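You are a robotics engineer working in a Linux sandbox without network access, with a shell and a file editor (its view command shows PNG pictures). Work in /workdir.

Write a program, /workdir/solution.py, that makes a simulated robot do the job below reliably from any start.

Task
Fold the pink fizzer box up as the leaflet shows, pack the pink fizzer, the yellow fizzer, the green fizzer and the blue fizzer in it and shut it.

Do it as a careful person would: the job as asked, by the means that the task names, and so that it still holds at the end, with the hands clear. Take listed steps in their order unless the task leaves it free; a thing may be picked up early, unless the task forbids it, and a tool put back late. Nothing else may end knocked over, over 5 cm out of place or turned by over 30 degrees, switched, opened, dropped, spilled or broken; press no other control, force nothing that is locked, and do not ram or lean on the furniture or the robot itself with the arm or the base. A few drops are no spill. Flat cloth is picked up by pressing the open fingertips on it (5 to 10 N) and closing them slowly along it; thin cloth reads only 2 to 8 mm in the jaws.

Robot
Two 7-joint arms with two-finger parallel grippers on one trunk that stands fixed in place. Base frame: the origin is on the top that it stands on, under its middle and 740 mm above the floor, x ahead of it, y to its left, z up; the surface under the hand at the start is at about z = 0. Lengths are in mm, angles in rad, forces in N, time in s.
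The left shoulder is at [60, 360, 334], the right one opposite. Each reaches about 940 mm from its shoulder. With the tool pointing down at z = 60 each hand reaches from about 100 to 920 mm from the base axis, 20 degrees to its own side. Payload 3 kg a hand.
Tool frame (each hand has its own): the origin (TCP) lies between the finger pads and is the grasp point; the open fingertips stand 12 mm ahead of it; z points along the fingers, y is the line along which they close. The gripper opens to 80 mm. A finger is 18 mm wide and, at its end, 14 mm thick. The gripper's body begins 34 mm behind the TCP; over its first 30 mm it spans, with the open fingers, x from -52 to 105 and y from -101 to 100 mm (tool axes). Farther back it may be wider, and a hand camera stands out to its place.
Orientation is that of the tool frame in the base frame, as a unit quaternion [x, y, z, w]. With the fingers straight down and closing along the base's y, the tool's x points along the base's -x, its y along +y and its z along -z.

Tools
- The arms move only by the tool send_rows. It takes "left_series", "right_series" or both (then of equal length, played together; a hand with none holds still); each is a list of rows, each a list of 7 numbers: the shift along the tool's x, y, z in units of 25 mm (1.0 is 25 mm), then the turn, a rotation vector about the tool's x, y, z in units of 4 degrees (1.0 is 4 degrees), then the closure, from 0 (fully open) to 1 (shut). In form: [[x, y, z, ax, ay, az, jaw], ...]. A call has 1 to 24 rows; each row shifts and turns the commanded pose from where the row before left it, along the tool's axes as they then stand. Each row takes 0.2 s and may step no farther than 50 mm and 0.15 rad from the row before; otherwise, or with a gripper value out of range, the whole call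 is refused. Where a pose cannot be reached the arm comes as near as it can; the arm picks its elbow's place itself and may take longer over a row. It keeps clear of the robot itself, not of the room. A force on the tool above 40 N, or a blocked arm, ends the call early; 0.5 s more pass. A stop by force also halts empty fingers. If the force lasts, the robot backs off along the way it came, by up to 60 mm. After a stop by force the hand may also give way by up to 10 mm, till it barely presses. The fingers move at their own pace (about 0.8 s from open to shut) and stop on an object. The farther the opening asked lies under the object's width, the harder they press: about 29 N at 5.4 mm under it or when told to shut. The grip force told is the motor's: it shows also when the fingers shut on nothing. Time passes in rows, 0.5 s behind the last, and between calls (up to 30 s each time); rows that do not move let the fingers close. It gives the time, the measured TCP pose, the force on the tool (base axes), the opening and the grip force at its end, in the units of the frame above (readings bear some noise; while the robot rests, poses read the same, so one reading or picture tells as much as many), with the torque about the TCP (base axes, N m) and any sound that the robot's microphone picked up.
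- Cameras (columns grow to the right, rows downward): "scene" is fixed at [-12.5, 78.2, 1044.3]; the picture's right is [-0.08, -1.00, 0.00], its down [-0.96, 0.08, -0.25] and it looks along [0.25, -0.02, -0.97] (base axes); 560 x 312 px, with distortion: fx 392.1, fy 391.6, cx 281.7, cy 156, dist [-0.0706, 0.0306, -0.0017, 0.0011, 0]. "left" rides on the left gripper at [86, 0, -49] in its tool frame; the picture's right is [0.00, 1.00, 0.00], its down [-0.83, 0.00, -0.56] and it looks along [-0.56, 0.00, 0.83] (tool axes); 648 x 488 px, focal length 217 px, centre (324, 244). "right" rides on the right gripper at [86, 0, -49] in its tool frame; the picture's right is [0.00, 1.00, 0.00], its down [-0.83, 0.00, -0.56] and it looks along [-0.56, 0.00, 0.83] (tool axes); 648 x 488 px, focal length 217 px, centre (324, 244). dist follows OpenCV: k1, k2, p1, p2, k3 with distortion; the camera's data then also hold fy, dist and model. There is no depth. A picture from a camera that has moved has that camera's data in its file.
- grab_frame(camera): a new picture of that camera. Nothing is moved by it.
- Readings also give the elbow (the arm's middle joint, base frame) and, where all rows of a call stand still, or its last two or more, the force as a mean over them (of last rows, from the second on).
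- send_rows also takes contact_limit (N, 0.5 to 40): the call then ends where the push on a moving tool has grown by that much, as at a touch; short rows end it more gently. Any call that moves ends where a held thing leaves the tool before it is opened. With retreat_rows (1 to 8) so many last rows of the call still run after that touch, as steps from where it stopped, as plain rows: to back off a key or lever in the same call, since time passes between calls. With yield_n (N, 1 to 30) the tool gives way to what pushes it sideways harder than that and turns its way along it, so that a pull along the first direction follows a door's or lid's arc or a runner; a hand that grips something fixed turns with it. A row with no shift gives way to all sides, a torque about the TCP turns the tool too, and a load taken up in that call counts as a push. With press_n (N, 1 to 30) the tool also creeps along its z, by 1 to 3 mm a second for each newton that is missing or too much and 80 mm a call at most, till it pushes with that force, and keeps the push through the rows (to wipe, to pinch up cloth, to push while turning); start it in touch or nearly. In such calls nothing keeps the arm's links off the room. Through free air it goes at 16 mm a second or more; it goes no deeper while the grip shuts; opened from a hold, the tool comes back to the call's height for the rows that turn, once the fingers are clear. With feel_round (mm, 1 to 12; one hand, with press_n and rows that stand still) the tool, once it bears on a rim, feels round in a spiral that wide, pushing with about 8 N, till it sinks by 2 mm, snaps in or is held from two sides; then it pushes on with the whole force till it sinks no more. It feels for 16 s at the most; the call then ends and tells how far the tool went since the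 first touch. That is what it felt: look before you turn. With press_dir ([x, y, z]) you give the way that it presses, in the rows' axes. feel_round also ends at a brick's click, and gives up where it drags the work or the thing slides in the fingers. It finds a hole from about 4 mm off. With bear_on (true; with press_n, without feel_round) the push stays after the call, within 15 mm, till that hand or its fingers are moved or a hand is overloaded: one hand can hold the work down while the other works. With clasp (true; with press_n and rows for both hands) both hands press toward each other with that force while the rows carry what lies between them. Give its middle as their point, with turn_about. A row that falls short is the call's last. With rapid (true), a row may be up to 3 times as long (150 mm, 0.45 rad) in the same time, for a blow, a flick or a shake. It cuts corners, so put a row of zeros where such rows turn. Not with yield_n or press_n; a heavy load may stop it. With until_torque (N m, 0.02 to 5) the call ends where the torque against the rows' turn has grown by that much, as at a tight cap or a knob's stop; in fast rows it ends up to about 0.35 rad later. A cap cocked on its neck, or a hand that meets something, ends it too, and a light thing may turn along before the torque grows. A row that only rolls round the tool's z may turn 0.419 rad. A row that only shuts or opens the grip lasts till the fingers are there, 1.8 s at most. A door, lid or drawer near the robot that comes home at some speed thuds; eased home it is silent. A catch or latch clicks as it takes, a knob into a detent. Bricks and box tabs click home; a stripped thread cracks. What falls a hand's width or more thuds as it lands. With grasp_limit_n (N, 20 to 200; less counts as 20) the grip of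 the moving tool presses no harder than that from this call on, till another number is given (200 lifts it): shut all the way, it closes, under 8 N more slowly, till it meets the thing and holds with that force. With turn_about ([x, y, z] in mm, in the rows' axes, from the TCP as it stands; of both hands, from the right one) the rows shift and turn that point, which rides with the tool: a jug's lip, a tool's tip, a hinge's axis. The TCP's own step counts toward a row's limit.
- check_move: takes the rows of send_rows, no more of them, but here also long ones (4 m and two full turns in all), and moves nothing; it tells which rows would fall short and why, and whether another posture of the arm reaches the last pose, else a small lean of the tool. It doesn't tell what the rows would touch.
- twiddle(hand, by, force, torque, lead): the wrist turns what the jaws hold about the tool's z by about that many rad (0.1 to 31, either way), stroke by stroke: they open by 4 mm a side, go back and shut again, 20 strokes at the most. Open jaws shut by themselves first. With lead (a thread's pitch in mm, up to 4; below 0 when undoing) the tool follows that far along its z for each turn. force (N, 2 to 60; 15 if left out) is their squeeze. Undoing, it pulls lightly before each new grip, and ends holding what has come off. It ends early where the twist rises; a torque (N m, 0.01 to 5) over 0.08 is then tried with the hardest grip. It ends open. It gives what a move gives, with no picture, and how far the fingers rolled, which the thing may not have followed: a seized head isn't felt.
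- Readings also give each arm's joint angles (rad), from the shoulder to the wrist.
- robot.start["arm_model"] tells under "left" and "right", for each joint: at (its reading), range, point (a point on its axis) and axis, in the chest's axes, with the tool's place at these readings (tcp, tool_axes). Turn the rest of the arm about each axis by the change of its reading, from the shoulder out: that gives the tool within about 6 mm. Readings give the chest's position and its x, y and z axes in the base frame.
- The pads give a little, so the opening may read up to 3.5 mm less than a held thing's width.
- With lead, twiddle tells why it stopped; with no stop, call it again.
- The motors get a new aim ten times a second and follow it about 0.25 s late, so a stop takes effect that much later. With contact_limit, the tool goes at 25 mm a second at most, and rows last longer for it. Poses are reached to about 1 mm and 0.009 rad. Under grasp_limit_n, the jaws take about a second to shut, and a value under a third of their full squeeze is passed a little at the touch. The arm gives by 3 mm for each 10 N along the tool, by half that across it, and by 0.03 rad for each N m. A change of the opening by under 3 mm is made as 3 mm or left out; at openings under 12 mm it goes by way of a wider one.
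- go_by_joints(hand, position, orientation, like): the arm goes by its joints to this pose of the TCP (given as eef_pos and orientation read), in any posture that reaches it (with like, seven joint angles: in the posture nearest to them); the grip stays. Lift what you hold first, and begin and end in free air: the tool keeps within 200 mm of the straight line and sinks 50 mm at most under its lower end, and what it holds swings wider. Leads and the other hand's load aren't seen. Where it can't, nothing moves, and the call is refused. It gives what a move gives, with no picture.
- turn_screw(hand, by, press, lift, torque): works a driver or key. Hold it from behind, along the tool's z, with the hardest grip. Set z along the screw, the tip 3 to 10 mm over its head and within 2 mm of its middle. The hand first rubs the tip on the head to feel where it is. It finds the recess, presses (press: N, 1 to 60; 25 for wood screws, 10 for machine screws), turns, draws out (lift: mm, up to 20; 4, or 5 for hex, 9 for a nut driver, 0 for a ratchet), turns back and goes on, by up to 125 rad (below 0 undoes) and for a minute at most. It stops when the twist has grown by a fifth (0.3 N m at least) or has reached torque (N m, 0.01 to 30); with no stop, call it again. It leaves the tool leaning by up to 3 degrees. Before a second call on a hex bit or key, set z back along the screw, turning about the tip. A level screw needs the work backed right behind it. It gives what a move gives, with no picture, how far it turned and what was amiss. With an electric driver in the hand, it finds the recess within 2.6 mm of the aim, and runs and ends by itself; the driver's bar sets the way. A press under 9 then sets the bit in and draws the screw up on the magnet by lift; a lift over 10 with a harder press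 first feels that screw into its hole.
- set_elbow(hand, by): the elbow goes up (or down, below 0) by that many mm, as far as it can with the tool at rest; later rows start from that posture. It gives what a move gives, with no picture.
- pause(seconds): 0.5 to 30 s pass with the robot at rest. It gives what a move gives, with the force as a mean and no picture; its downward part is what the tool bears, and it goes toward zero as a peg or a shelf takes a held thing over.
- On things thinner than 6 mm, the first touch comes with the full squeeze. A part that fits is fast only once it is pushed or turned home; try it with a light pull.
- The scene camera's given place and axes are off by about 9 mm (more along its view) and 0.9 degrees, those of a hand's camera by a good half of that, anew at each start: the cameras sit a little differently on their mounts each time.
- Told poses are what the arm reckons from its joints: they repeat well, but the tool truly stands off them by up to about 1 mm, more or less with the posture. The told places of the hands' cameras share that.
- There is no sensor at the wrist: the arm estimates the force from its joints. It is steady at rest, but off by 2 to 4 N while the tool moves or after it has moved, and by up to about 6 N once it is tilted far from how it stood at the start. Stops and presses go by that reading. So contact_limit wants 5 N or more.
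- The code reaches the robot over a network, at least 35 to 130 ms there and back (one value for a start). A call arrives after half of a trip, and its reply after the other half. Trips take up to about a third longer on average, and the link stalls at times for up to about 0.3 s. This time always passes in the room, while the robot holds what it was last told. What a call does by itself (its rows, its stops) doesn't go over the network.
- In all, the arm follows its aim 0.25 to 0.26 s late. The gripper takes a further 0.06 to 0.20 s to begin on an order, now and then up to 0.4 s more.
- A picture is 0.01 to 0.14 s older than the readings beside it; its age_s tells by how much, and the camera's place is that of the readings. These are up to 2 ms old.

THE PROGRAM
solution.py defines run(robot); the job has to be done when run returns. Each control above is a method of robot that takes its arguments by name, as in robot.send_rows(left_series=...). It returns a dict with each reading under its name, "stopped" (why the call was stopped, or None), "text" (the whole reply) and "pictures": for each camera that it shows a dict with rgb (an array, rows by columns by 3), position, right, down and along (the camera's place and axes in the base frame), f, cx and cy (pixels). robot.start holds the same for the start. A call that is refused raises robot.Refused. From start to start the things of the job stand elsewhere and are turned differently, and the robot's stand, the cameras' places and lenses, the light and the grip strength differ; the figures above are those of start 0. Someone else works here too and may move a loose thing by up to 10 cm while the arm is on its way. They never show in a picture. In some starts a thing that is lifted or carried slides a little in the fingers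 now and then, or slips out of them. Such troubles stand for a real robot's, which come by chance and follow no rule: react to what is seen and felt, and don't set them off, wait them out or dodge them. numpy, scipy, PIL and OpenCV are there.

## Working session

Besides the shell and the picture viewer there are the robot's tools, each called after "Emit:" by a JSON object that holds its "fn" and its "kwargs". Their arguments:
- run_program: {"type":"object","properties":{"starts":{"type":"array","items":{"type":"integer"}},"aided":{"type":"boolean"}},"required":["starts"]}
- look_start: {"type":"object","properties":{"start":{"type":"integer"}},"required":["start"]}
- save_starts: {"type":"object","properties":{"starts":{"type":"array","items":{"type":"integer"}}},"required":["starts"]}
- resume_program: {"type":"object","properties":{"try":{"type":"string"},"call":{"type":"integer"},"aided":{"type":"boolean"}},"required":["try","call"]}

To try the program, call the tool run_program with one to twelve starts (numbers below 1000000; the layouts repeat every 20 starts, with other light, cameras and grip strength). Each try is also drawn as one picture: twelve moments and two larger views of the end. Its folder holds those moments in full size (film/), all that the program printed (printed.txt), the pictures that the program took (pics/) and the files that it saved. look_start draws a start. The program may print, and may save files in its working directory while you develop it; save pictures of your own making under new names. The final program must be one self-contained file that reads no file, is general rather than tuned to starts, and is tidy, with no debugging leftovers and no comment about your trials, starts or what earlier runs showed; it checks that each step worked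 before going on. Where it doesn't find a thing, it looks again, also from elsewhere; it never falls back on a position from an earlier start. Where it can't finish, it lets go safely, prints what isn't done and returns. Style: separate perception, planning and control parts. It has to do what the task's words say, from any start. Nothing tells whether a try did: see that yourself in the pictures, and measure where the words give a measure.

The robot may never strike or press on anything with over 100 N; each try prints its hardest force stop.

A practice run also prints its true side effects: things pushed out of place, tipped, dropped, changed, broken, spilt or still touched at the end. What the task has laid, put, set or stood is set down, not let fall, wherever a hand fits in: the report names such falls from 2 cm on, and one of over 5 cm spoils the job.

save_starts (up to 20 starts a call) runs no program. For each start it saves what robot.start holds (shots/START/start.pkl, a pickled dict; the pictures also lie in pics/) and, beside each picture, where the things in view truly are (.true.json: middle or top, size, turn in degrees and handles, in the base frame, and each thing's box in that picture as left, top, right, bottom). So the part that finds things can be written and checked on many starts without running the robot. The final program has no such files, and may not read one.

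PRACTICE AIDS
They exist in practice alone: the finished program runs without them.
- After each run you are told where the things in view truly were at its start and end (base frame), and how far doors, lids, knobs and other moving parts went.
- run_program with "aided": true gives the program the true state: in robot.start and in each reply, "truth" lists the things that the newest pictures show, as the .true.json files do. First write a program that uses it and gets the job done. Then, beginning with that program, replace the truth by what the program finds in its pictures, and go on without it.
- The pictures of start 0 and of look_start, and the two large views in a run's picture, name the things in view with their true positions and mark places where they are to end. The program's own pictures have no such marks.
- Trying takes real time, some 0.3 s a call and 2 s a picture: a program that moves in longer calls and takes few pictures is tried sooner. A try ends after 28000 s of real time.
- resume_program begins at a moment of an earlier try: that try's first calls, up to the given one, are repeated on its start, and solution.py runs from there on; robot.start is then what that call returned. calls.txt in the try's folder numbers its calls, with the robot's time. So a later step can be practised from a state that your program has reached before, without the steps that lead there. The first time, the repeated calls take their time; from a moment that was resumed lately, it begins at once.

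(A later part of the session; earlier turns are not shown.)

```bash
cd /workdir && python3 -c "
import json,pickle,numpy as np
for i in [15,18,19]:
    T={}
    for c in ['scene','right','left']:
        for t in json.load(open(f'shots/{i}/pics/000_{c}.true.json'))['things']: T[t['name']]=t
    s=pickle.load(open(f'shots/{i}/start.pkl','rb'))
    print(i,[(k,v.get('centre'),v.get('yaw')) for k,v in T.items() if 'moves' not in v],s['left_eef_pos'],s['right_eef_pos'],s['left_orientation'],s['pictures']['scene']['position'])
print()
P={}
for i in range(20):
    T={}
    for c in ['scene','right','left']:
        for t in json.load(open(f'shots/{i}/pics/000_{c}.true.json'))['things']: T[t['name']]=t
    if 'pink fizzer box' not in T: continue
    b=T['pink fizzer box'];a=np.radians(b['yaw']);R=np.array([[np.cos(a),-np.sin(a),0],[np.sin(a),np.cos(a),0],[0,0,1]])
    c=np.array(b['centre']);c[2]=0
    for k,v in T.items():
        if 'moves' in v:
            P.setdefault(k,[]).append(np.r_[R.T@(v['centre']-c),R.T@(v['pivot']-c),R.T@v['axis'],R.T@(v['handles'][0]-c) if 'handles' in v else np.zeros(3),v['now'],v['shut_open']])
        elif 'fizzer' not in k: print(i,v)
np.set_printoptions(precision=1,suppress=True,linewidth=200)
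for k,v in sorted(P.items()): print(k,len(v),np.mean(v,0))
import mujoco,cv2,scipy;print(mujoco.__version__,cv2.__version__,scipy.__version__,np.__version__)
"
```

```text
15 [('pink fizzer box', [282.0, 145.0, 2.0], -114.0), ('pink fizzer', [206.0, 662.0, 13.0], -125.0), ('pink fizzer box inside', None, -114.0), ('yellow fizzer', [162.0, 600.0, 13.0], -125.0), ('green fizzer', [268.0, 618.0, 13.0], -125.0), ('blue fizzer', [224.0, 556.0, 13.0], -125.0), ('purple t-shirt', [576.0, -122.0, 31.0], None)] [68.7, 780.0, 310.1] [479.6, 74.5, 260.3] [0.0, 1.0, 0.0, 0.0] [  55.6 -229.1  880. ]
18 [('pink fizzer box', [308.0, -162.0, 2.0], -124.0), ('pink fizzer', [233.0, 285.0, 13.0], -51.0), ('yellow fizzer', [281.0, 226.0, 13.0], -51.0), ('green fizzer', [292.0, 333.0, 13.0], -51.0), ('blue fizzer', [340.0, 273.0, 13.0], -51.0), ('fizzer box leaflet', [550.0, 192.0, 133.0], -83.0), ('fizzer tray', [286.0, 279.0, 6.0], -51.0)] [498.0, 447.0, 298.9] [513.9, -17.9, 339.0] [0.0, 1.0, 0.0, 0.0] [-63.6 851.9 425.6]
19 [('pink fizzer box', [261.0, 39.0, 2.0], 178.0), ('pink fizzer', [354.0, 387.0, 13.0], -151.0), ('pink fizzer box inside', None, 178.0), ('yellow fizzer', [287.0, 350.0, 13.0], -151.0), ('green fizzer', [391.0, 320.0, 13.0], -151.0), ('blue fizzer', [324.0, 283.0, 13.0], -151.0), ('fizzer box leaflet', [572.0, 251.0, 133.0], -89.0), ('fizzer tray', [339.0, 335.0, 6.0], -151.0)] [361.8, 466.7, 249.6] [548.6, 111.2, 284.5] [0.0, 1.0, 0.001, 0.0] [ -85.7 -306.8  824.1]

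14 {'name': 'purple t-shirt', 'centre': [626.0, -372.0, 31.0], 'corners': [[527.0, -295.0, 18.0], [537.0, -393.0, 74.0], [697.0, -476.0, 2.0], [719.0, -323.0, 1.0]], 'top_z': 100.0, 'own_corners': [[594.0, -383.0, 9.0], [620.0, -390.0, 1.0], [684.0, -458.0, 1.0], [599.0, -272.0, 2.0]], 'lies_open': 0.21, 'neck': [670.0, -355.0, 2.0]}
15 {'name': 'purple t-shirt', 'centre': [576.0, -122.0, 31.0], 'corners': [[478.0, -45.0, 18.0], [488.0, -143.0, 74.0], [647.0, -226.0, 2.0], [669.0, -73.0, 1.0]], 'top_z': 101.0, 'own_corners': [[544.0, -133.0, 9.0], [570.0, -140.0, 1.0], [634.0, -208.0, 1.0], [549.0, -22.0, 1.0]], 'lies_open': 0.21, 'neck': [620.0, -105.0, 2.0], 'box': [0, 321, 54, 373]}
pink fizzer box back wall 12 [ 0.  95.8  2.   0.  74.1  2.   1.   0.   0.   0.   0.   0.   0.  90.   0. ]
pink fizzer box front wall 16 [  0.1 -95.9   2.   -0.  -74.2   2.   -1.   -0.    0.    0.    0.    0.    0.   90.    0. ]
pink fizzer box inner wall 13 [   0.2 -145.4    2.     0.3 -123.9    2.    -1.    -0.     0.     0.3 -158.3    2.     0.    90.     0. ]
pink fizzer box left back ear 14 [-102.7   95.2    2.  -103.6   70.7    2.     1.    -0.     0.   -94.   113.4    2.     0.    90.     0. ]
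pink fizzer box left front ear 17 [-102.9  -97.8    2.  -103.7  -70.7    2.    -1.     0.     0.   -94.1 -118.7    2.     0.    90.     0. ]
pink fizzer box left lid wing 9 [ -92.6  189.2    2.1  -76.6  186.7    2.1    0.     1.     0.  -103.4  198.8    2.2    0.    90.     0. ]
pink fizzer box left side 17 [-103.1    0.2    2.   -81.4    0.1    2.     0.     1.     0.     0.     0.     0.     0.    90.     0. ]
pink fizzer box lid 6 [  0.2 186.1   2.2   0.2 117.2   2.    1.    0.    0.    0.    0.    0.    0.1  90.    0. ]
pink fizzer box lid flap 6 [  0.4 272.4   2.5   0.1 255.    2.5   1.    0.    0.    0.2 282.3   2.7   0.   90.    0. ]
pink fizzer box right back ear 3 [103.   95.3   2.  103.4  70.7   2.    1.    0.    0.   98.4 113.    2.    0.   90.    0. ]
pink fizzer box right front ear 8 [ 103.1  -98.     2.   104.   -70.5    2.    -1.    -0.     0.    99.1 -118.7    2.     0.    90.     0. ]
pink fizzer box right lid wing 4 [ 93.  189.1   2.   77.1 186.2   2.    0.   -1.   -0.  104.1 198.6   2.2   0.   90.    0. ]
pink fizzer box right side 5 [103.5  -0.1   2.   81.8   0.2   2.   -0.   -1.    0.    0.    0.    0.    0.   90.    0. ]
pink fizzer box wall top 14 [   0.2 -120.8    2.     0.4 -117.1    2.    -1.    -0.     0.     0.     0.     0.     0.    90.     0. ]
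3.10.0 4.12.0 1.16.1 2.3.5
```

```bash
cd /workdir && mkdir -p dev && cat > dev/base0.py <<'EOF'
import numpy as np, cv2, pickle
from scipy.spatial.transform import Rotation as Rot
np.set_printoptions(precision=1,suppress=True,linewidth=200)
DOWN=np.diag([-1.,1,-1])
def rx(a): return Rot.from_rotvec([np.radians(a),0,0]).as_matrix()
def ry(a): return Rot.from_rotvec([0,np.radians(a),0]).as_matrix()
def rz(a): return Rot.from_rotvec([0,0,np.radians(a)]).as_matrix()
class Bot:
    def __init__(s,robot):
        s.r=robot; s.last=robot.start; s.jaw={'left':0.,'right':0.}
    def pose(s,h):
        return np.array(s.last[h+'_eef_pos'],float),Rot.from_quat(s.last[h+'_orientation']).as_matrix()
    def rows(s,h,way,step=40,ang=0.13):
        p,R=s.pose(h); out=[]
        for q,Q in way:
            q=np.array(q,float)
            rv=Rot.from_matrix(R.T@Q).as_rotvec()
            n=int(max(1,np.ceil(np.linalg.norm(q-p)/step),np.ceil(np.linalg.norm(rv)/ang)))
            for i in range(n):
                out.append([*(R.T@(q-p)/n/25),*(np.degrees(rv)/n/4),s.jaw[h]])
                R=R@Rot.from_rotvec(rv/n).as_matrix()
            p=q
        return out
    def go(s,h,way,step=40,ang=0.13,**kw):
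        rows=s.rows(h,way,step,ang)
        for i in range(0,len(rows),24):
            s.last=s.r.send_rows(**{h+'_series':[[float(x) for x in r] for r in rows[i:i+24]]},**kw)
            if s.last['stopped']: print('stopped',s.last['stopped']); break
        return s.last
EOF
cat > dev/e1.py <<'EOF'
def run(robot):
    b=Bot(robot)
    print(robot.start.keys())
    print(robot.start['truth'])
    R=ry(-28)@DOWN
    def cam_at(c,R): return np.array(c)-R@np.array([86,0,-49.])
    r=b.go('right',[([400,0,340],DOWN)])
    print(r['text']); print(r.keys(), r['pictures'].keys())
    for c in [[330,160,250],[420,60,270],[420,160,270],[380,60,190],[380,160,190]]:
        r=b.go('right',[(cam_at(c,R),R)])
        print(c,r['right_eef_pos'],cam_at(c,R),r['pictures'].keys())
        r=robot.grab_frame(camera='right')
    print(r['text'],r.keys())
    b.go('right',[([350,-100,300],DOWN)])
    b.go('left',[([380,400,340],DOWN)])
    for c in [[410,270,270],[370,270,190]]:
        r=b.go('left',[(cam_at(c,R),R)])
        robot.grab_frame(camera='left')
    R=ry(34)@DOWN
    for c in [[260,-80,300],[330,-160,160],[260,-100,160]]:
        r=b.go('right',[(cam_at(c,R),R)])
        print(r['text'])
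        robot.grab_frame(camera='right')
    r=robot.grab_frame(camera='scene')
    print(r['truth'])
EOF
cat dev/base0.py dev/e1.py > solution.py
```

```text
(no output)
```

Emit:
{"fn": "run_program", "kwargs": {"starts": [0], "aided": true}}

```text
start 0: the program ran to its end; ended at 19 s after 24 calls; force stops 0; side effects: none; picture: runs/002_start0/film.png
truly, at the start (base frame, mm): pink fizzer box middle [265.0, -109.0, 2.0], turned 48.0 degrees; pink fizzer middle [311.0, 288.0, 13.0], turned 170.0 degrees; pink fizzer box inside top [264.0, -108.0, 3.0], turned 48.0 degrees; yellow fizzer middle [236.0, 302.0, 13.0], turned 170.0 degrees; green fizzer middle [298.0, 214.0, 13.0], turned 170.0 degrees; blue fizzer middle [223.0, 227.0, 13.0], turned 170.0 degrees; fizzer box leaflet middle [563.0, 171.0, 133.0], turned -86.0 degrees; pink fizzer box right front ear middle [407.0, -98.0, 2.0], turned to -0.0 degrees (shut 90.0, open 0.0); pink fizzer box right side middle [334.0, -32.0, 2.0], turned to 0.0 degrees (shut 90.0, open 0.0); pink fizzer box right back ear middle [263.0, 31.0, 2.0], turned to 0.0 degrees (shut 90.0, open 0.0); fizzer tray middle [267.0, 258.0, 6.0], turned 170.0 degrees; pink fizzer box front wall middle [336.0, -173.0, 2.0], turned to -0.0 degrees (shut 90.0, open 0.0); pink fizzer box wall top middle [355.0, -190.0, 2.0], turned to -0.0 degrees (shut 90.0, open 0.0); pink fizzer box inner wall middle [373.0, -206.0, 2.0], turned to 0.0 degrees (shut 90.0, open 0.0)
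truly, at the end (base frame, mm): pink fizzer box middle [265.0, -109.0, 2.0], turned 48.0 degrees; pink fizzer middle [311.0, 288.0, 13.0], turned 170.0 degrees; pink fizzer box inside top [264.0, -108.0, 3.0], turned 48.0 degrees; yellow fizzer middle [236.0, 302.0, 13.0], turned 170.0 degrees; green fizzer middle [298.0, 214.0, 13.0], turned 170.0 degrees; blue fizzer middle [223.0, 227.0, 13.0], turned 170.0 degrees; pink fizzer box right side middle [334.0, -32.0, 2.0], turned to 0.0 degrees (shut 90.0, open 0.0); pink fizzer box front wall middle [336.0, -173.0, 2.0], turned to -0.0 degrees (shut 90.0, open 0.0); pink fizzer box right front ear middle [407.0, -98.0, 2.0], turned to -0.0 degrees (shut 90.0, open 0.0); pink fizzer box wall top middle [355.0, -190.0, 2.0], turned to -0.0 degrees (shut 90.0, open 0.0); pink fizzer box back wall middle [194.0, -45.0, 2.0], turned to -0.0 degrees (shut 90.0, open 0.0); pink fizzer box inner wall middle [373.0, -206.0, 2.0], turned to 0.0 degrees (shut 90.0, open 0.0); pink fizzer box right back ear middle [263.0, 31.0, 2.0], turned to 0.0 degrees (shut 90.0, open 0.0); pink fizzer box left side middle [196.0, -186.0, 2.0], turned to 0.0 degrees (shut 90.0, open 0.0); fizzer box leaflet middle [563.0, 171.0, 133.0], turned -86.0 degrees; pink fizzer box left front ear middle [269.0, -251.0, 2.0], turned to -0.0 degrees (shut 90.0, open 0.0)
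truly, parts that move: pink fizzer box right front ear turns from 90 (shut) to 0 (open) degrees: -0 at the start, -0 to -0 on the way, -0 at the end; pink fizzer box right side turns from 90 (shut) to 0 (open) degrees: 0 at the start, 0 to 0 on the way, 0 at the end; pink fizzer box right back ear turns from 90 (shut) to 0 (open) degrees: 0 at the start, 0 to 0 on the way, 0 at the end; pink fizzer box front wall turns from 90 (shut) to 0 (open) degrees: -0 at the start, -0 to -0 on the way, -0 at the end; pink fizzer box wall top turns from 90 (shut) to 0 (open) degrees: -0 at the start, -0 to -0 on the way, -0 at the end; pink fizzer box inner wall turns from 90 (shut) to 0 (open) degrees: 0 at the start, 0 to 0 on the way, 0 at the end; pink fizzer box back wall turns from 90 (shut) to 0 (open) degrees: -0 at the start, -0 to -0 on the way, -0 at the end; pink fizzer box right lid wing turns from 90 (shut) to 0 (open) degrees: 0 at the start, 0 to 0 on the way, 0 at the end
1.0]}, {'name': 'pink fizzer box inside', 'top': [264.0, -108.0, 3.0], 'size': [136.0, 111.0], 'yaw': 48.0}, {'name': 'yellow fizzer', 'centre': [236.0, 302.0, 13.0], 'size': [44.0, 44.0, 17.0], 'yaw': 170.0, 'tilt': 0, 'foot_top_z': [4.0, 21.0]}, {'name': 'green fizzer', 'centre': [298.0, 214.0, 13.0], 'size': [44.0, 44.0, 17.0], 'yaw': 170.0, 'tilt': 0, 'foot_top_z': [4.0, 21.0]}, {'name': 'blue fizzer', 'centre': [223.0, 227.0, 13.0], 'size': [44.0, 44.0, 17.0], 'yaw': 170.0, 'tilt': 0, 'foot_top_z': [4.0, 21.0]}, {'name': 'pink fizzer box right side', 'centre': [334.0, -32.0, 2.0], 'moves': 'turns', 'axis': [0.74, -0.67, 0.0], 'pivot': [319.0, -48.0, 2.0], 'now': 0.0, 'shut_open': [90.0, 0.0]}, {'name': 'pink fizzer box front wall', 'centre': [336.0, -173.0, 2.0], 'moves': 'turns', 'axis': [-0.67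, -0.74, 0.0], 'pivot': [320.0, -159.0, 2.0], 'now': -0.0, 'shut_open': [90.0, 0.0]}, {'name': 'pink fizzer box right front ear', 'centre': [407.0, -98.0, 2.0], 'handles': [[419.0, -115.0, 2.0]], 'moves': 'turns', 'axis': [-0.67, -0.74, 0.0], 'pivot': [387.0, -79.0, 2.0], 'now': -0.0, 'shut_open': [90.0, 0.0]}, {'name': 'pink fizzer box wall top', 'centre': [355.0, -190.0, 2.0], 'moves': 'turns', 'axis': [-0.67, -0.74, 0.0], 'pivot': [352.0, -187.0, 2.0], 'now': -0.0, 'shut_open': [90.0, 0.0]}, {'name': 'pink fizzer box back wall', 'centre': [194.0, -45.0, 2.0], 'moves': 'turns', 'axis': [0.67, 0.74, 0.0], 'pivot': [210.0, -60.0, 2.0], 'now': -0.0, 'shut_open': [90.0, 0.0]}, {'name': 'pink fizzer box inner wall', 'centre': [373.0, -206.0, 2.0], 'handles': [[383.0, -215.0, 2.0]], 'moves': 'turns', 'axis': [-0.67, -0.74, 0.0], 'pivot': [357.0, -192.0, 2.0], 'now': 0.0, 'shut_open': [90.0, 0.0]}, {'name': 'pink fizzer box right back ear', 'centre': [263.0, 31.0, 2.0], 'handles': [[247.0, 40.0, 2.0]], 'moves': 'turns', 'axis': [0.67, 0.74, 0.0], 'pivot': [282.0, 15.0, 2.0], 'now': 0.0, 'shut_open': [90.0, 0.0]}, {'name': 'pink fizzer box left side', 'centre': [196.0, -186.0, 2.0], 'moves': 'turns', 'axis': [-0.74, 0.67, 0.0], 'pivot': [211.0, -170.0, 2.0], 'now': 0.0, 'shut_open': [90.0, 0.0]}, {'name': 'fizzer box leaflet', 'centre': [563.0, 171.0, 133.0], 'size': [420.0, 193.0, 265.0], 'yaw': -86.0, 'tilt': 0, 'foot_top_z': [0.0, 265.0]}, {'name': 'pink fizzer box left front ear', 'centre': [269.0, -251.0, 2.0], 'handles': [[290.0, -258.0, 2.0]], 'moves': 'turns', 'axis': [-0.67, -0.74, 0.0], 'pivot': [248.0, -233.0, 2.0], 'now': -0.0, 'shut_open': [90.0, 0.0]}]
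```

```bash
cd /workdir; ls runs/002_start0 runs/002_start0/*/; cut -c1-600 runs/002_start0/printed.txt | head -60; cat runs/002_start0/calls.txt | cut -c1-200
```

```text
runs/002_start0:
calls.txt
film
film.png
pics
printed.txt
solution.py

runs/002_start0/film/:
00_0s.png
01_0s.png
02_6s.png
03_6s.png
04_12s.png
05_12s.png
06_18s.png
07_18s.png
08_19s.png
09_19s.png
10_19s.png
11_19s.png

runs/002_start0/pics/:
000_left.json
000_left.png
000_right.json
000_right.png
000_scene.json
000_scene.png
003_right.json
003_right.png
005_right.json
005_right.png
008_right.json
008_right.png
010_right.json
010_right.png
012_right.json
012_right.png
017_left.json
017_left.png
019_left.json
019_left.png
021_right.json
021_right.png
024_right.json
024_right.png
026_right.json
026_right.png
027_scene.json
027_scene.png
dict_keys(['stopped', 'text', 'time_s', 'left_eef_pos', 'left_orientation', 'left_ft_force', 'left_wrist_torque', 'left_width', 'left_gripper_force', 'left_joint angles', 'left_elbow', 'right_eef_pos', 'right_orientation', 'right_ft_force', 'right_wrist_torque', 'right_width', 'right_gripper_force', 'right_joint angles', 'right_elbow', 'chest position', 'chest axes', 'truth', 'pictures', 'arm_model'])
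[{'name': 'pink fizzer box', 'centre': [265.0, -109.0, 2.0], 'size': [163.0, 148.0, 3.0], 'yaw': 48.0, 'tilt': 0, 'foot_top_z': [0.0, 3.0]}, {'name': 'pink fizzer', 'centre': [311.0, 288.0, 13.0], 'size': [44.0, 44.0, 17.0], 'yaw': 170.0, 'tilt': 0, 'foot_top_z': [4.0, 21.0]}, {'name': 'pink fizzer box inside', 'top': [264.0, -108.0, 3.0], 'size': [136.0, 111.0], 'yaw': 48.0}, {'name': 'yellow fizzer', 'centre': [236.0, 302.0, 13.0], 'size': [44.0, 44.0, 17.0], 'yaw': 170.0, 'tilt': 0, 'foot_top_z': [4.0, 21.0]}, {'name': 'green fizzer', 'centre': [298.0, 214.0, 13.0], 'size': [44.0, 44.0, 17.
time_s: 1.4
left_eef_pos: [476.0, 474.1, 324.4]
left_orientation: [0.0, 1.0, 0.0, 0.0]
left_ft_force: [0.2, -0.1, 0.1]
left_wrist_torque: [0.01, -0.01, 0.07]
left_width: 80.0
left_gripper_force: 0.0
left_joint angles: [-0.272, -0.34, 0.003, 2.456, 0.002, 1.026, -0.269]
left_elbow: [33.0, 352.1, 659.2]
right_eef_pos: [399.9, -0.3, 340.7]
right_orientation: [0.001, 1.0, 0.001, 0.002]
right_ft_force: [-0.1, 2.0, 0.2]
right_wrist_torque: [-0.36, 0.05, -0.1]
right_width: 80.0
right_gripper_force: 0.1
right_joint angles: [0.679, -0.166, 0.131, 2.236, 0.023, 1.066, 0.796]
right_elbow: [75.9, -334.1, 658.9]
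right joints allow a turn about the tool's z of: [1.222, -4.538]
chest position: [-0.0, 0.1, 333.9]
chest axes: [[1.0, -0.0001, 0.0], [0.0001, 1.0, 0.0], [0.0, 0.0, 1.0]]
dict_keys(['stopped', 'text', 'time_s', 'left_eef_pos', 'left_orientation', 'left_ft_force', 'left_wrist_torque', 'left_width', 'left_gripper_force', 'left_joint angles', 'left_elbow', 'right_eef_pos', 'right_orientation', 'right_ft_force', 'right_wrist_torque', 'right_width', 'right_gripper_force', 'right_joint angles', 'right_elbow', "right joints allow a turn about the tool's z of", 'chest position', 'chest axes', 'truth', 'pictures']) dict_keys([])
[330, 160, 250] [428.2, 160.2, 246.3] [428.9 160.  247.1] dict_keys([])
[420, 60, 270] [518.9, 58.8, 267.0] [518.9  60.  267.1] dict_keys([])
[420, 160, 270] [518.7, 160.0, 267.2] [518.9 160.  267.1] dict_keys([])
[380, 60, 190] [479.8, 60.1, 186.6] [478.9  60.  187.1] dict_keys([])
[380, 160, 190] [478.6, 160.7, 187.7] [478.9 160.  187.1] dict_keys([])
taken dict_keys(['stopped', 'text', 'taken', 'truth', 'pictures'])
time_s: 16.2
left_eef_pos: [469.1, 269.4, 187.5]
left_orientation: [0.0, 0.97, -0.001, 0.244]
left_ft_force: [1.4, 1.2, -1.2]
left_wrist_torque: [0.25, 0.15, -0.18]
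left_width: 80.0
left_gripper_force: 0.0
left_joint angles: [-0.438, -0.209, 0.716, 2.936, -0.002, -0.106, 0.3]
left_elbow: [78.1, 308.9, 655.9]
right_eef_pos: [304.4, -79.3, 211.1]
right_orientation: [0.002, 0.957, 0.0, -0.292]
right_ft_force: [-2.2, 1.6, 1.9]
right_wrist_torque: [-0.29, -0.31, 0.2]
right_width: 80.0
right_gripper_force: 0.1
right_joint angles: [0.717, -0.068, -0.031, 2.471, 0.38, 1.241, 0.473]
right_elbow: [107.0, -322.1, 655.0]
right joints allow a turn about the tool's z of: [1.571, -4.014]
chest position: [-0.0, 0.1, 333.9]
chest axes: [[1.0, 0.0, 0.0], [0.0, 1.0, 0.0], [0.0, 0.0, 1.0]]
time_s: 17.9
left_eef_pos: [469.1, 269.4, 187.5]
left_orientation: [0.0, 0.97, -0.001, 0.244]
left_ft_force: [1.4, 1.2, -1.3]
left_wrist_torque: [0.17, 0.18, -0.15]
left_width: 80.0
left_gripper_force: 0.0
left_joint angles: [-0.438, -0.209, 0.716, 2.936, -0.002, -0.106, 0.3]
left_elbow: [78.1, 308.9, 655.9]
right_eef_pos: [375.3, -161.3, 71.6]
right_orientation: [0.003, 0.956, 0.001, -0.293]
1 1.4 s send_rows
2 2.9 s send_rows
3 3.0 s grab_frame
4 4.4 s send_rows
5 4.4 s grab_frame
6 5.6 s send_rows
7 5.6 s grab_frame
8 7.0 s send_rows
9 7.1 s grab_frame
10 8.2 s send_rows
11 8.3 s grab_frame
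12 10.5 s send_rows
13 11.8 s send_rows
14 13.4 s send_rows
15 13.4 s grab_frame
16 14.6 s send_rows
17 14.6 s grab_frame
18 16.2 s send_rows
19 16.3 s grab_frame
20 17.9 s send_rows
21 17.9 s grab_frame
22 19.1 s send_rows
23 19.1 s grab_frame
24 19.2 s grab_frame
```

View /workdir/runs/002_start0/film.png

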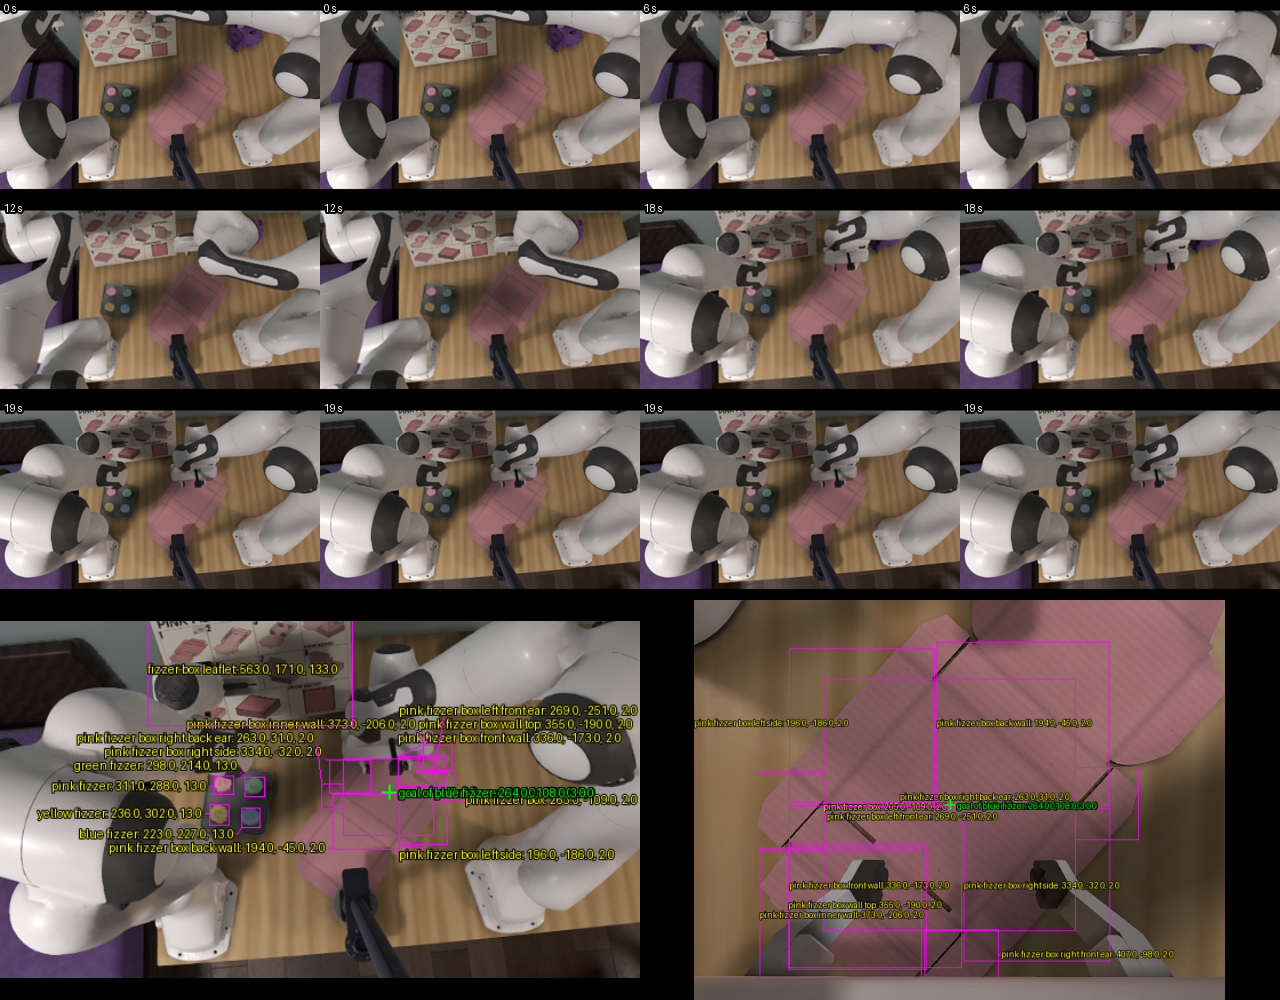

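```bash
cd /workdir && python3 -c "
import cv2,numpy as np
d='runs/002_start0/pics/'
def L(n): return cv2.resize(cv2.imread(d+n+'.png')[:460][::-1,::-1],None,fx=1.3,fy=1.3,interpolation=cv2.INTER_CUBIC)
cv2.imwrite('w/a.png',np.vstack([np.hstack([L('017_left'),L('005_right')]),np.hstack([L('019_left'),L('010_right')])]))
"
```

```text
(no output)
```

View /workdir/w/a.png

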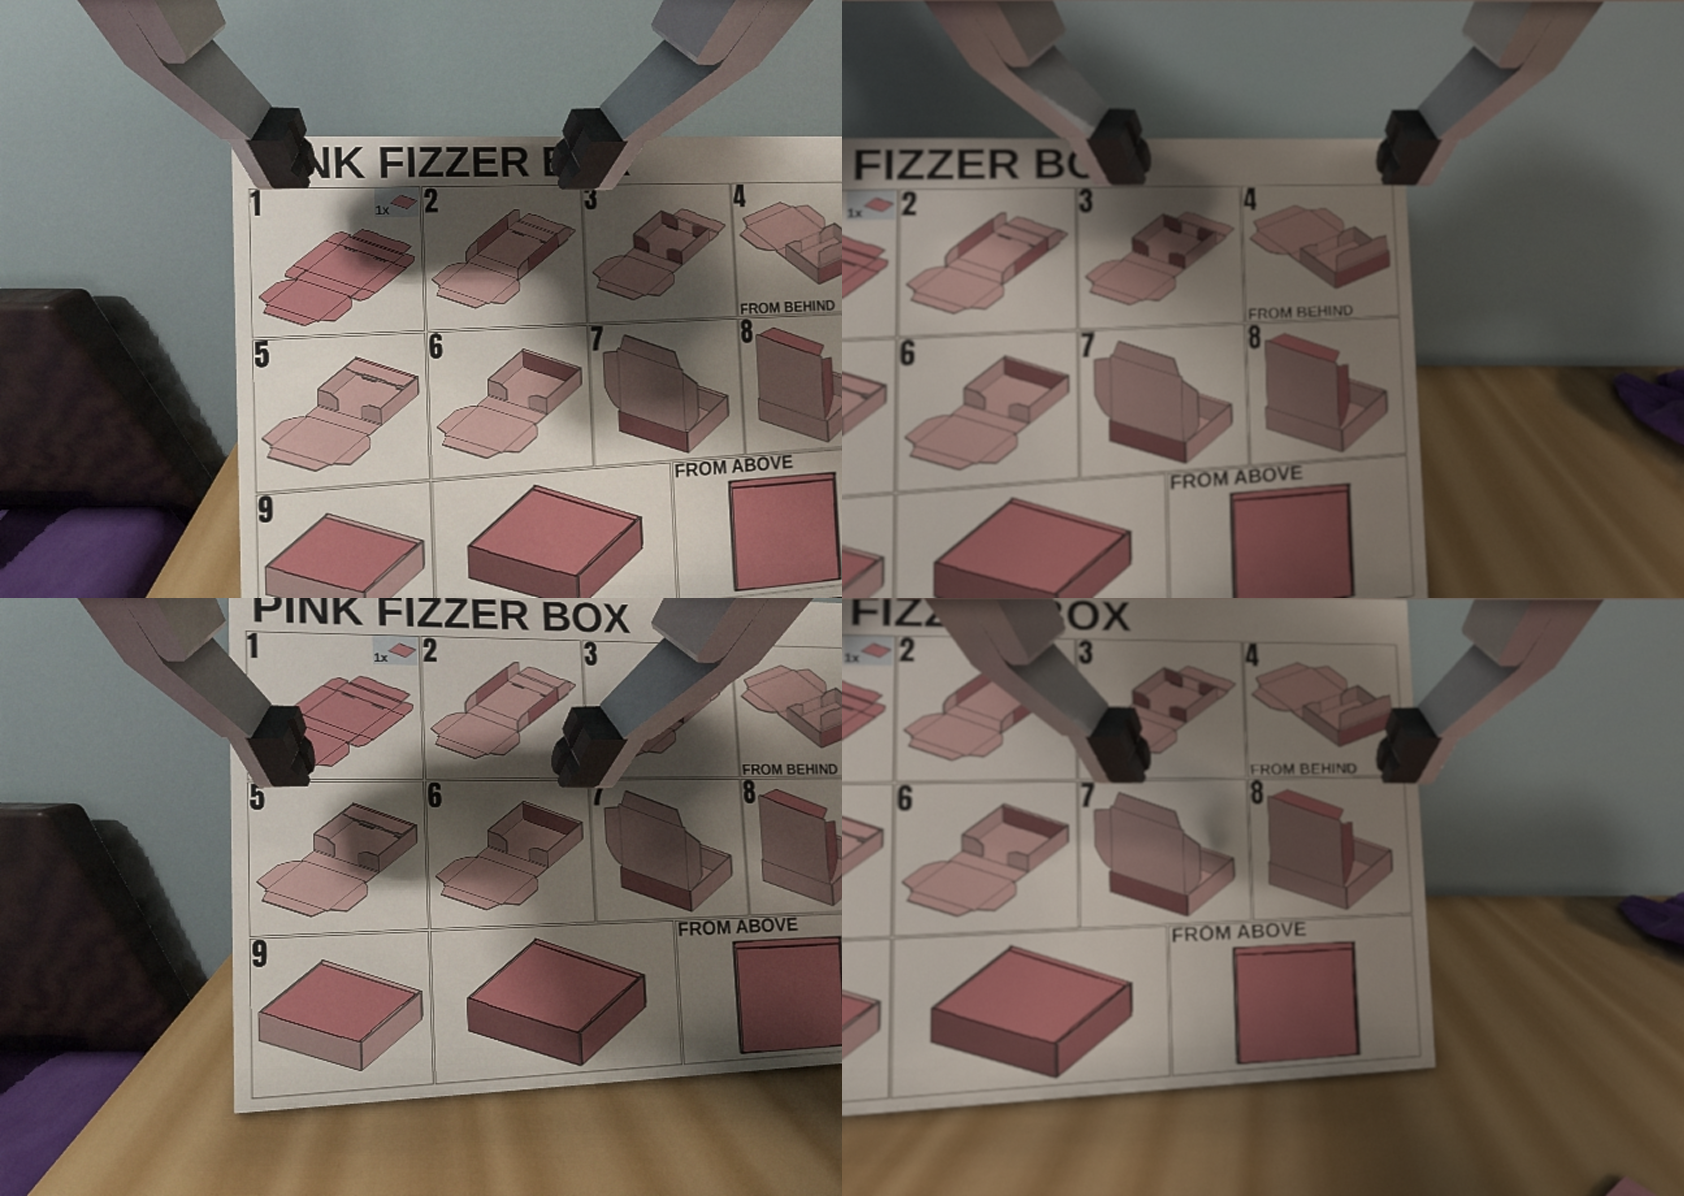

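```bash
cd /workdir && cat > dev/viz.py <<'EOF'
import cv2,numpy as np,json
def load(p):
    c=json.load(open(p+'.json')); c['rgb']=cv2.imread(p+'.png')[:,:,::-1].copy()
    for k in ['position','right','down','along']: c[k]=np.array(c[k],float)
    return c
def proj(c,P):
    d=np.asarray(P,float)-c['position']; z=d@c['along']; x=d@c['right']/z; y=d@c['down']/z
    if 'dist' in c:
        k1,k2,p1,p2,k3=c['dist']; r=x*x+y*y; g=1+k1*r+k2*r*r+k3*r**3
        x,y=x*g+2*p1*x*y+p2*(r+2*x*x),y*g+p1*(r+2*y*y)+2*p2*x*y
    return np.stack([c['cx']+c['f']*x,c['cy']+c.get('fy',c['f'])*y],-1)
def ortho(c,ctr,yaw,xr,yr,s,z=3):
    xs=np.arange(xr[0],xr[1],1/s); ys=np.arange(yr[1],yr[0],-1/s)
    X,Y=np.meshgrid(xs,ys); a=np.radians(yaw)
    P=np.stack([ctr[0]+np.cos(a)*X-np.sin(a)*Y,ctr[1]+np.sin(a)*X+np.cos(a)*Y,X*0+z],-1)
    uv=proj(c,P).astype(np.float32)-.5
    return cv2.remap(c['rgb'],uv[...,0],uv[...,1],cv2.INTER_CUBIC)[:,:,::-1].copy()
EOF
python3 -c "
import sys;sys.path.insert(0,'dev')
from viz import *
d='runs/002_start0/pics/'
o=[ortho(load(d+n),[265,-109],48,(-145,145),(-190,310),2) for n in ['021_right','024_right','026_right']]
cv2.imwrite('w/a.png',np.clip(np.hstack(o)*1.5,0,255))
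"
```

```text
[ WARN:0@0.275] global loadsave.cpp:1063 imwrite_ Unsupported depth image for selected encoder is fallbacked to CV_8U.
```

View /workdir/w/a.png

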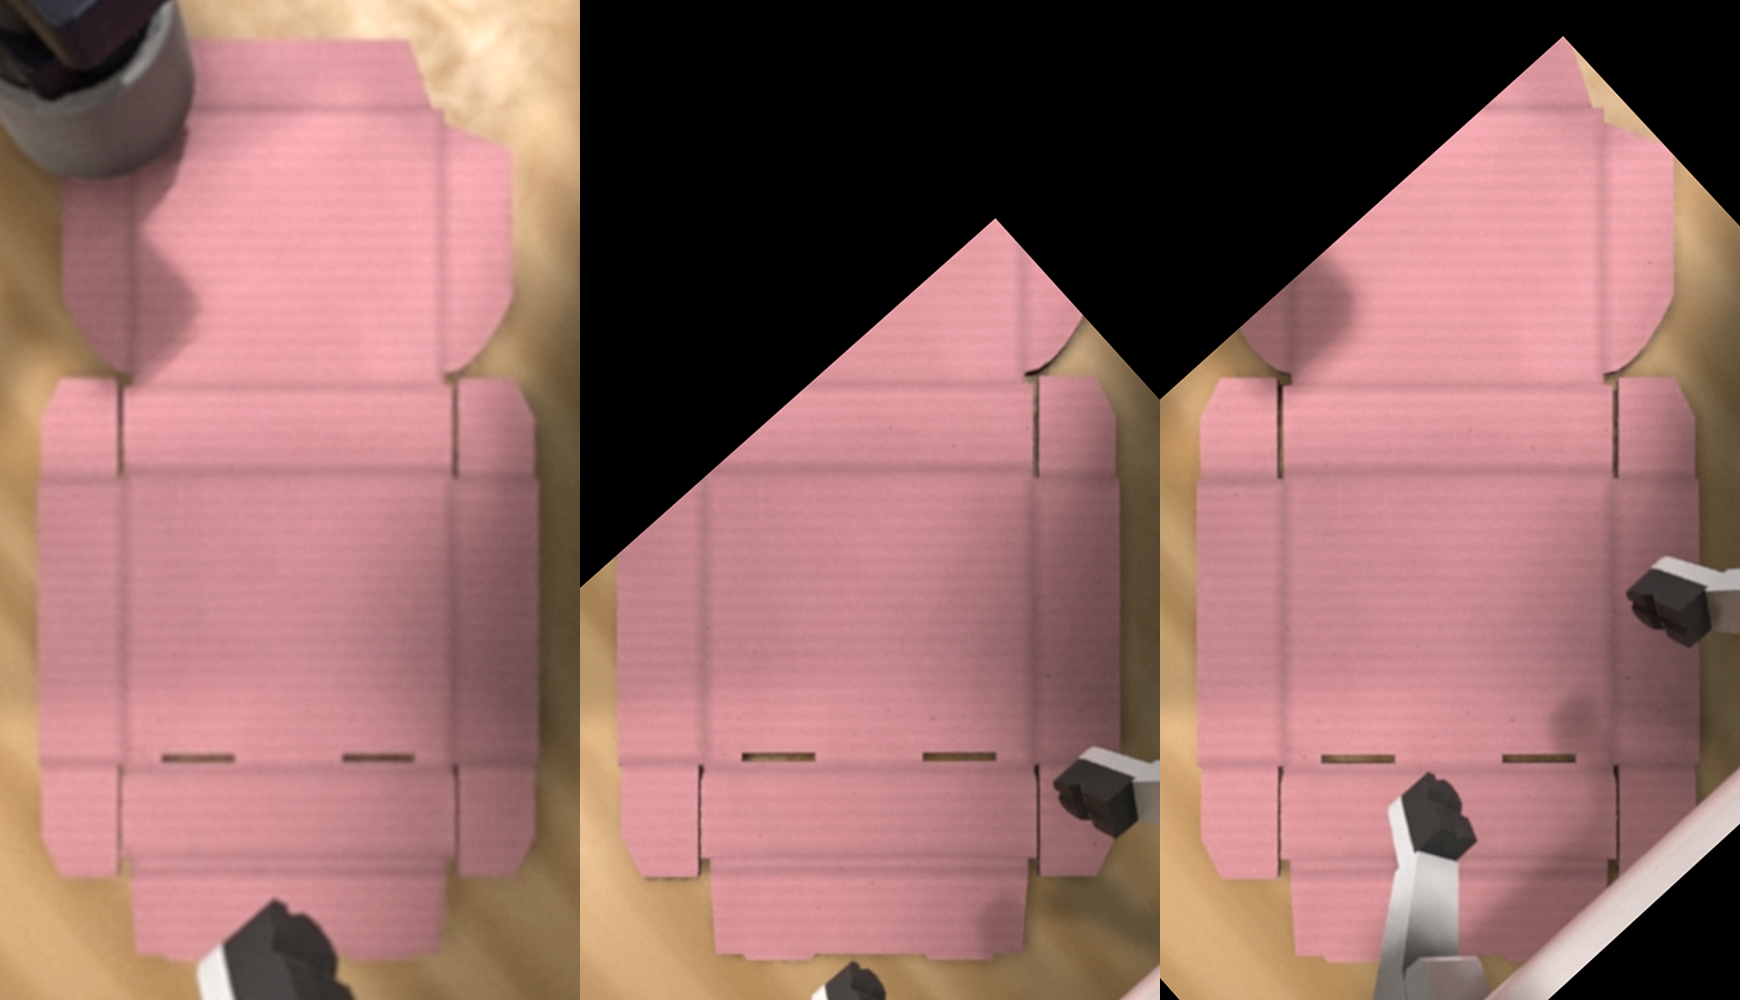

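```bash
cd /workdir && cat > dev/e2.py <<'EOF'
def run(robot):
    b=Bot(robot)
    def cam_at(c,R): return np.array(c)-R@np.array([86,0,-49.])
    # left camera looks horizontally along -y at the right hand
    RL=rz(-90)@ry(-56)@DOWN
    b.go('right',[([330,-100,300],DOWN)])
    b.go('left',[([330,300,330],DOWN),(cam_at([330,190,360],RL),RL)])
    print(b.last['text'])
    robot.grab_frame(camera='left')
    b.go('right',[([330,-60,300],rz(90)@DOWN)])
    print(b.last['text'])
    robot.grab_frame(camera='left')
    b.jaw['right']=1
    b.go('right',[([330,-20,350],rz(90)@DOWN)]*4)
    print(b.last['text'])
    robot.grab_frame(camera='left')
    b.go('right',[([330,-150,300],rz(90)@DOWN)])
    b.go('left',[([330,100,300],rz(-90)@DOWN)])
    def chk(h,way,step=10):
        rows=b.rows(h,way,step)
        r=robot.check_move(**{h+'_series':[[float(x) for x in r] for r in rows]})
        print({k:v for k,v in r.items() if k not in('truth','pictures')})
    chk('right',[([330,80,300],rz(90)@DOWN)])
    b.go('right',[([330,-150,300],rz(90)@ry(-15)@DOWN)])
    b.go('left',[([330,100,300],rz(-90)@ry(-15)@DOWN)])
    chk('right',[([330,80,300],rz(90)@ry(-15)@DOWN)])
    b.go('right',[([330,80,300],rz(90)@ry(-15)@DOWN)],step=10)
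    print(b.last['text'])
    robot.grab_frame(camera='scene')
    robot.grab_frame(camera='left')
    print('.'*3000)
EOF
cat dev/base0.py dev/e2.py > solution.py
```

```text
(no output)
```

Emit:
{"fn": "run_program", "kwargs": {"starts": [13]}}

```text
start 13: the program ran to its end; ended at 23 s after 16 calls; force stops 1, the hardest at 47 N; side effects: none; picture: runs/003_start13/film.png
truly, at the start (base frame, mm): pink fizzer box middle [327.0, -59.0, 2.0], turned 171.0 degrees; pink fizzer middle [332.0, 333.0, 13.0], turned 94.0 degrees; pink fizzer box inside top [327.0, -61.0, 3.0], turned 171.0 degrees; yellow fizzer middle [327.0, 409.0, 13.0], turned 94.0 degrees; green fizzer middle [256.0, 328.0, 13.0], turned 94.0 degrees; blue fizzer middle [251.0, 404.0, 13.0], turned 94.0 degrees; fizzer box leaflet middle [599.0, 249.0, 133.0], turned -88.0 degrees; pink fizzer box left front ear middle [443.0, 22.0, 2.0], turned to -0.0 degrees (shut 90.0, open 0.0); pink fizzer box left side middle [429.0, -75.0, 2.0], turned to 0.0 degrees (shut 90.0, open 0.0); pink fizzer box inner wall middle [349.0, 84.0, 2.0], turned to 0.0 degrees (shut 90.0, open 0.0); pink fizzer box wall top middle [345.0, 60.0, 2.0], turned to -0.0 degrees (shut 90.0, open 0.0); pink fizzer box front wall middle [341.0, 35.0, 2.0], turned to -0.0 degrees (shut 90.0, open 0.0); fizzer tray middle [292.0, 368.0, 6.0], turned 94.0 degrees; pink fizzer box left back ear middle [414.0, -169.0, 2.0], turned to 0.0 degrees (shut 90.0, open 0.0); pink fizzer box right front ear middle [240.0, 53.0, 2.0], turned to -0.0 degrees (shut 90.0, open 0.0); pink fizzer box back wall middle [312.0, -154.0, 2.0], turned to -0.0 degrees (shut 90.0, open 0.0)
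truly, at the end (base frame, mm): pink fizzer box middle [327.0, -59.0, 2.0], turned 171.0 degrees; pink fizzer middle [332.0, 333.0, 13.0], turned 94.0 degrees; pink fizzer box inside top [327.0, -61.0, 3.0], turned 171.0 degrees; yellow fizzer middle [327.0, 409.0, 13.0], turned 94.0 degrees; green fizzer middle [256.0, 328.0, 13.0], turned 94.0 degrees; blue fizzer middle [251.0, 404.0, 13.0], turned 94.0 degrees; pink fizzer box front wall middle [341.0, 35.0, 2.0], turned to -0.0 degrees (shut 90.0, open 0.0); pink fizzer box inner wall middle [349.0, 84.0, 2.0], turned to 0.0 degrees (shut 90.0, open 0.0); pink fizzer box wall top middle [345.0, 60.0, 2.0], turned to -0.0 degrees (shut 90.0, open 0.0); pink fizzer box right front ear middle [240.0, 53.0, 2.0], turned to -0.0 degrees (shut 90.0, open 0.0); pink fizzer box left front ear middle [443.0, 22.0, 2.0], turned to -0.0 degrees (shut 90.0, open 0.0); pink fizzer box right side middle [225.0, -44.0, 2.0], turned to 0.0 degrees (shut 90.0, open 0.0); pink fizzer box left side middle [429.0, -75.0, 2.0], turned to 0.0 degrees (shut 90.0, open 0.0); pink fizzer box back wall middle [312.0, -154.0, 2.0], turned to -0.0 degrees (shut 90.0, open 0.0); fizzer box leaflet middle [599.0, 249.0, 133.0], turned -88.0 degrees; pink fizzer box right back ear middle [211.0, -138.0, 2.0], turned to 0.0 degrees (shut 90.0, open 0.0)
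truly, parts that move: pink fizzer box left front ear turns from 90 (shut) to 0 (open) degrees: -0 at the start, -0 to -0 on the way, -0 at the end; pink fizzer box left side turns from 90 (shut) to 0 (open) degrees: 0 at the start, 0 to 0 on the way, 0 at the end; pink fizzer box inner wall turns from 90 (shut) to 0 (open) degrees: 0 at the start, 0 to 0 on the way, 0 at the end; pink fizzer box wall top turns from 90 (shut) to 0 (open) degrees: -0 at the start, -0 to -0 on the way, -0 at the end; pink fizzer box front wall turns from 90 (shut) to 0 (open) degrees: -0 at the start, -0 to -0 on the way, -0 at the end; pink fizzer box left back ear turns from 90 (shut) to 0 (open) degrees: 0 at the start, 0 to 0 on the way, 0 at the end; pink fizzer box right front ear turns from 90 (shut) to 0 (open) degrees: -0 at the start, -0 to -0 on the way, -0 at the end; pink fizzer box back wall turns from 90 (shut) to 0 (open) degrees: -0 at the start, -0 to -0 on the way, -0 at the end
.............................................................................................................................................................................................................................................................................................................................................................................................................................................................................................................................................................................................................................................................................................................................................................................................................................................................................................................................................................................................................................................................................................................................................................................................................................................................................................................................................................................................................................................................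......................................................................................................................................................................................................................................................................................................................................................................................................................................................................................................................................................................................................................................................................................................................................................................................................................................................................................................................................................................................................................................................................................................................................
```

```bash
cd /workdir; grep -v -e chest -e torque -e gripper_force -e elbow -e '\.\.\.\.' runs/003_start13/printed.txt | cut -c1-900; ls runs/003_start13/pics; cat > dev/mont.py <<'EOF'
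import sys,cv2,numpy as np,glob,os
def mont(files,cols=3,w=560,out='w/a.png',flip=True):
    ims=[]
    for f in files:
        m=cv2.imread(f)
        if flip and ('left' in os.path.basename(f) or 'right' in os.path.basename(f)): m=m[::-1,::-1].copy()
        m=cv2.resize(m,(w,int(m.shape[0]*w/m.shape[1])),interpolation=cv2.INTER_AREA if w<m.shape[1] else cv2.INTER_CUBIC)
        cv2.putText(m,os.path.basename(f)[:-4],(4,16),0,0.5,(0,255,255),1); ims.append(m)
    rows=[]
    for i in range(0,len(ims),cols):
        r=ims[i:i+cols]; h=max(m.shape[0] for m in r)
        r=[np.pad(m,((0,h-m.shape[0]),(0,0),(0,0))) for m in r]+[np.zeros((h,w,3),np.uint8)]*(cols-len(r))
        rows.append(np.hstack(r))
    cv2.imwrite(out,np.vstack(rows))
if __name__=='__main__':
    mont(sys.argv[3:],int(sys.argv[1]),int(sys.argv[2]))
EOF
python3 dev/mont.py 3 560 $(ls runs/003_start13/pics/*.png | grep -v 000_)
```

```text
time_s: 7.0
left_eef_pos: [330.4, 100.8, 402.8]
left_orientation: [0.624, 0.626, -0.33, 0.332]
left_ft_force: [-0.9, 1.8, -1.8]
left_width: 79.9
left_joint angles: [0.846, -0.89, -0.297, 2.857, 0.867, 0.728, -1.529]
right_eef_pos: [329.3, -99.6, 299.4]
right_orientation: [-0.001, 1.0, -0.002, 0.0]
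right_ft_force: [-2.0, -0.1, -1.2]
right_width: 79.9
right_joint angles: [0.654, -0.501, 0.112, 2.656, 0.063, 0.988, 0.716]
left joints allow a turn about the tool's z of: [3.316, -3.84]
time_s: 10.3
left_eef_pos: [330.3, 101.1, 402.8]
left_orientation: [0.623, 0.627, -0.33, 0.332]
left_ft_force: [-0.6, 1.8, -1.5]
left_width: 79.9
left_joint angles: [0.845, -0.892, -0.297, 2.859, 0.869, 0.728, -1.525]
right_eef_pos: [330.1, -60.4, 300.6]
right_orientation: [-0.706, 0.708, 0.001, 0.001]
right_ft_force: [-1.8, 0.8, -1.5]
right_width: 79.9
right_joint angles: [0.96, -0.407, -0.12, 2.576, -0.056, 0.967, -0.686]
right joints allow a turn about the tool's z of: [3.491, -3.665]
time_s: 12.0
left_eef_pos: [330.3, 101.1, 402.8]
left_orientation: [0.623, 0.627, -0.33, 0.332]
left_ft_force: [-0.7, 2.0, -1.5]
left_mean force: [-0.65, 1.83, -1.63]
left_width: 79.9
left_joint angles: [0.845, -0.892, -0.297, 2.859, 0.869, 0.728, -1.525]
right_eef_pos: [330.7, -20.3, 350.5]
right_orientation: [-0.706, 0.708, 0.001, 0.002]
right_ft_force: [-0.8, -1.1, -1.1]
right_mean force: [-0.87, -0.76, -0.62]
right_width: 0.0
right_joint angles: [0.983, -0.36, -0.079, 2.403, -0.031, 1.094, -0.644]
right joints allow a turn about the tool's z of: [3.491, -3.84]
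{'stopped': None, 'text': 'right hand would fall short: row 16, 17, 18, 19, 20, 21, 22, 23 (row 16: the arm would meet the other arm; short by 4.0 mm and 0.0 rad; no clear posture reaches the last pose from here)', 'right hand would fall short': 'row 16, 17, 18, 19, 20, 21, 22, 23 (row 16: the arm would meet the other arm; short by 4.0 mm and 0.0 rad; no clear posture reaches the last pose from here)'}
{'stopped': None, 'text': 'every row is in reach', 'every row is in reach': ''}
stopped stopped in row 22 (right hand): the force on the tool passed its limit at 47 N (the readings are from after the stop) (hand on the other arm); the commanded pose is now the measured one
time_s: 23.0
left_eef_pos: [331.9, 108.5, 299.6]
left_orientation: [0.696, 0.701, -0.112, 0.107]
left_ft_force: [0.2, 2.5, -0.6]
left_width: 79.9
left_joint angles: [0.614, -0.614, 0.054, 2.798, 0.391, 0.805, -1.154]
right_eef_pos: [332.5, 37.1, 300.0]
right_orientation: [0.699, -0.698, -0.115, -0.108]
right_ft_force: [-4.4, -3.1, 0.6]
right_width: 0.0
right_joint angles: [1.147, -0.267, -0.215, 2.525, 0.232, 0.641, -0.808]
right joints allow a turn about the tool's z of: [2.967, -3.665]
stops so far: 1, the hardest at 47 N
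stopped in row 22 (right hand): the force on the tool passed its limit at 47 N (the readings are from after the stop) (hand on the other arm); the commanded pose is now the measured one
000_left.json
000_left.png
000_right.json
000_right.png
000_scene.json
000_scene.png
004_left.json
004_left.png
006_left.json
006_left.png
009_left.json
009_left.png
018_scene.json
018_scene.png
019_left.json
019_left.png
```

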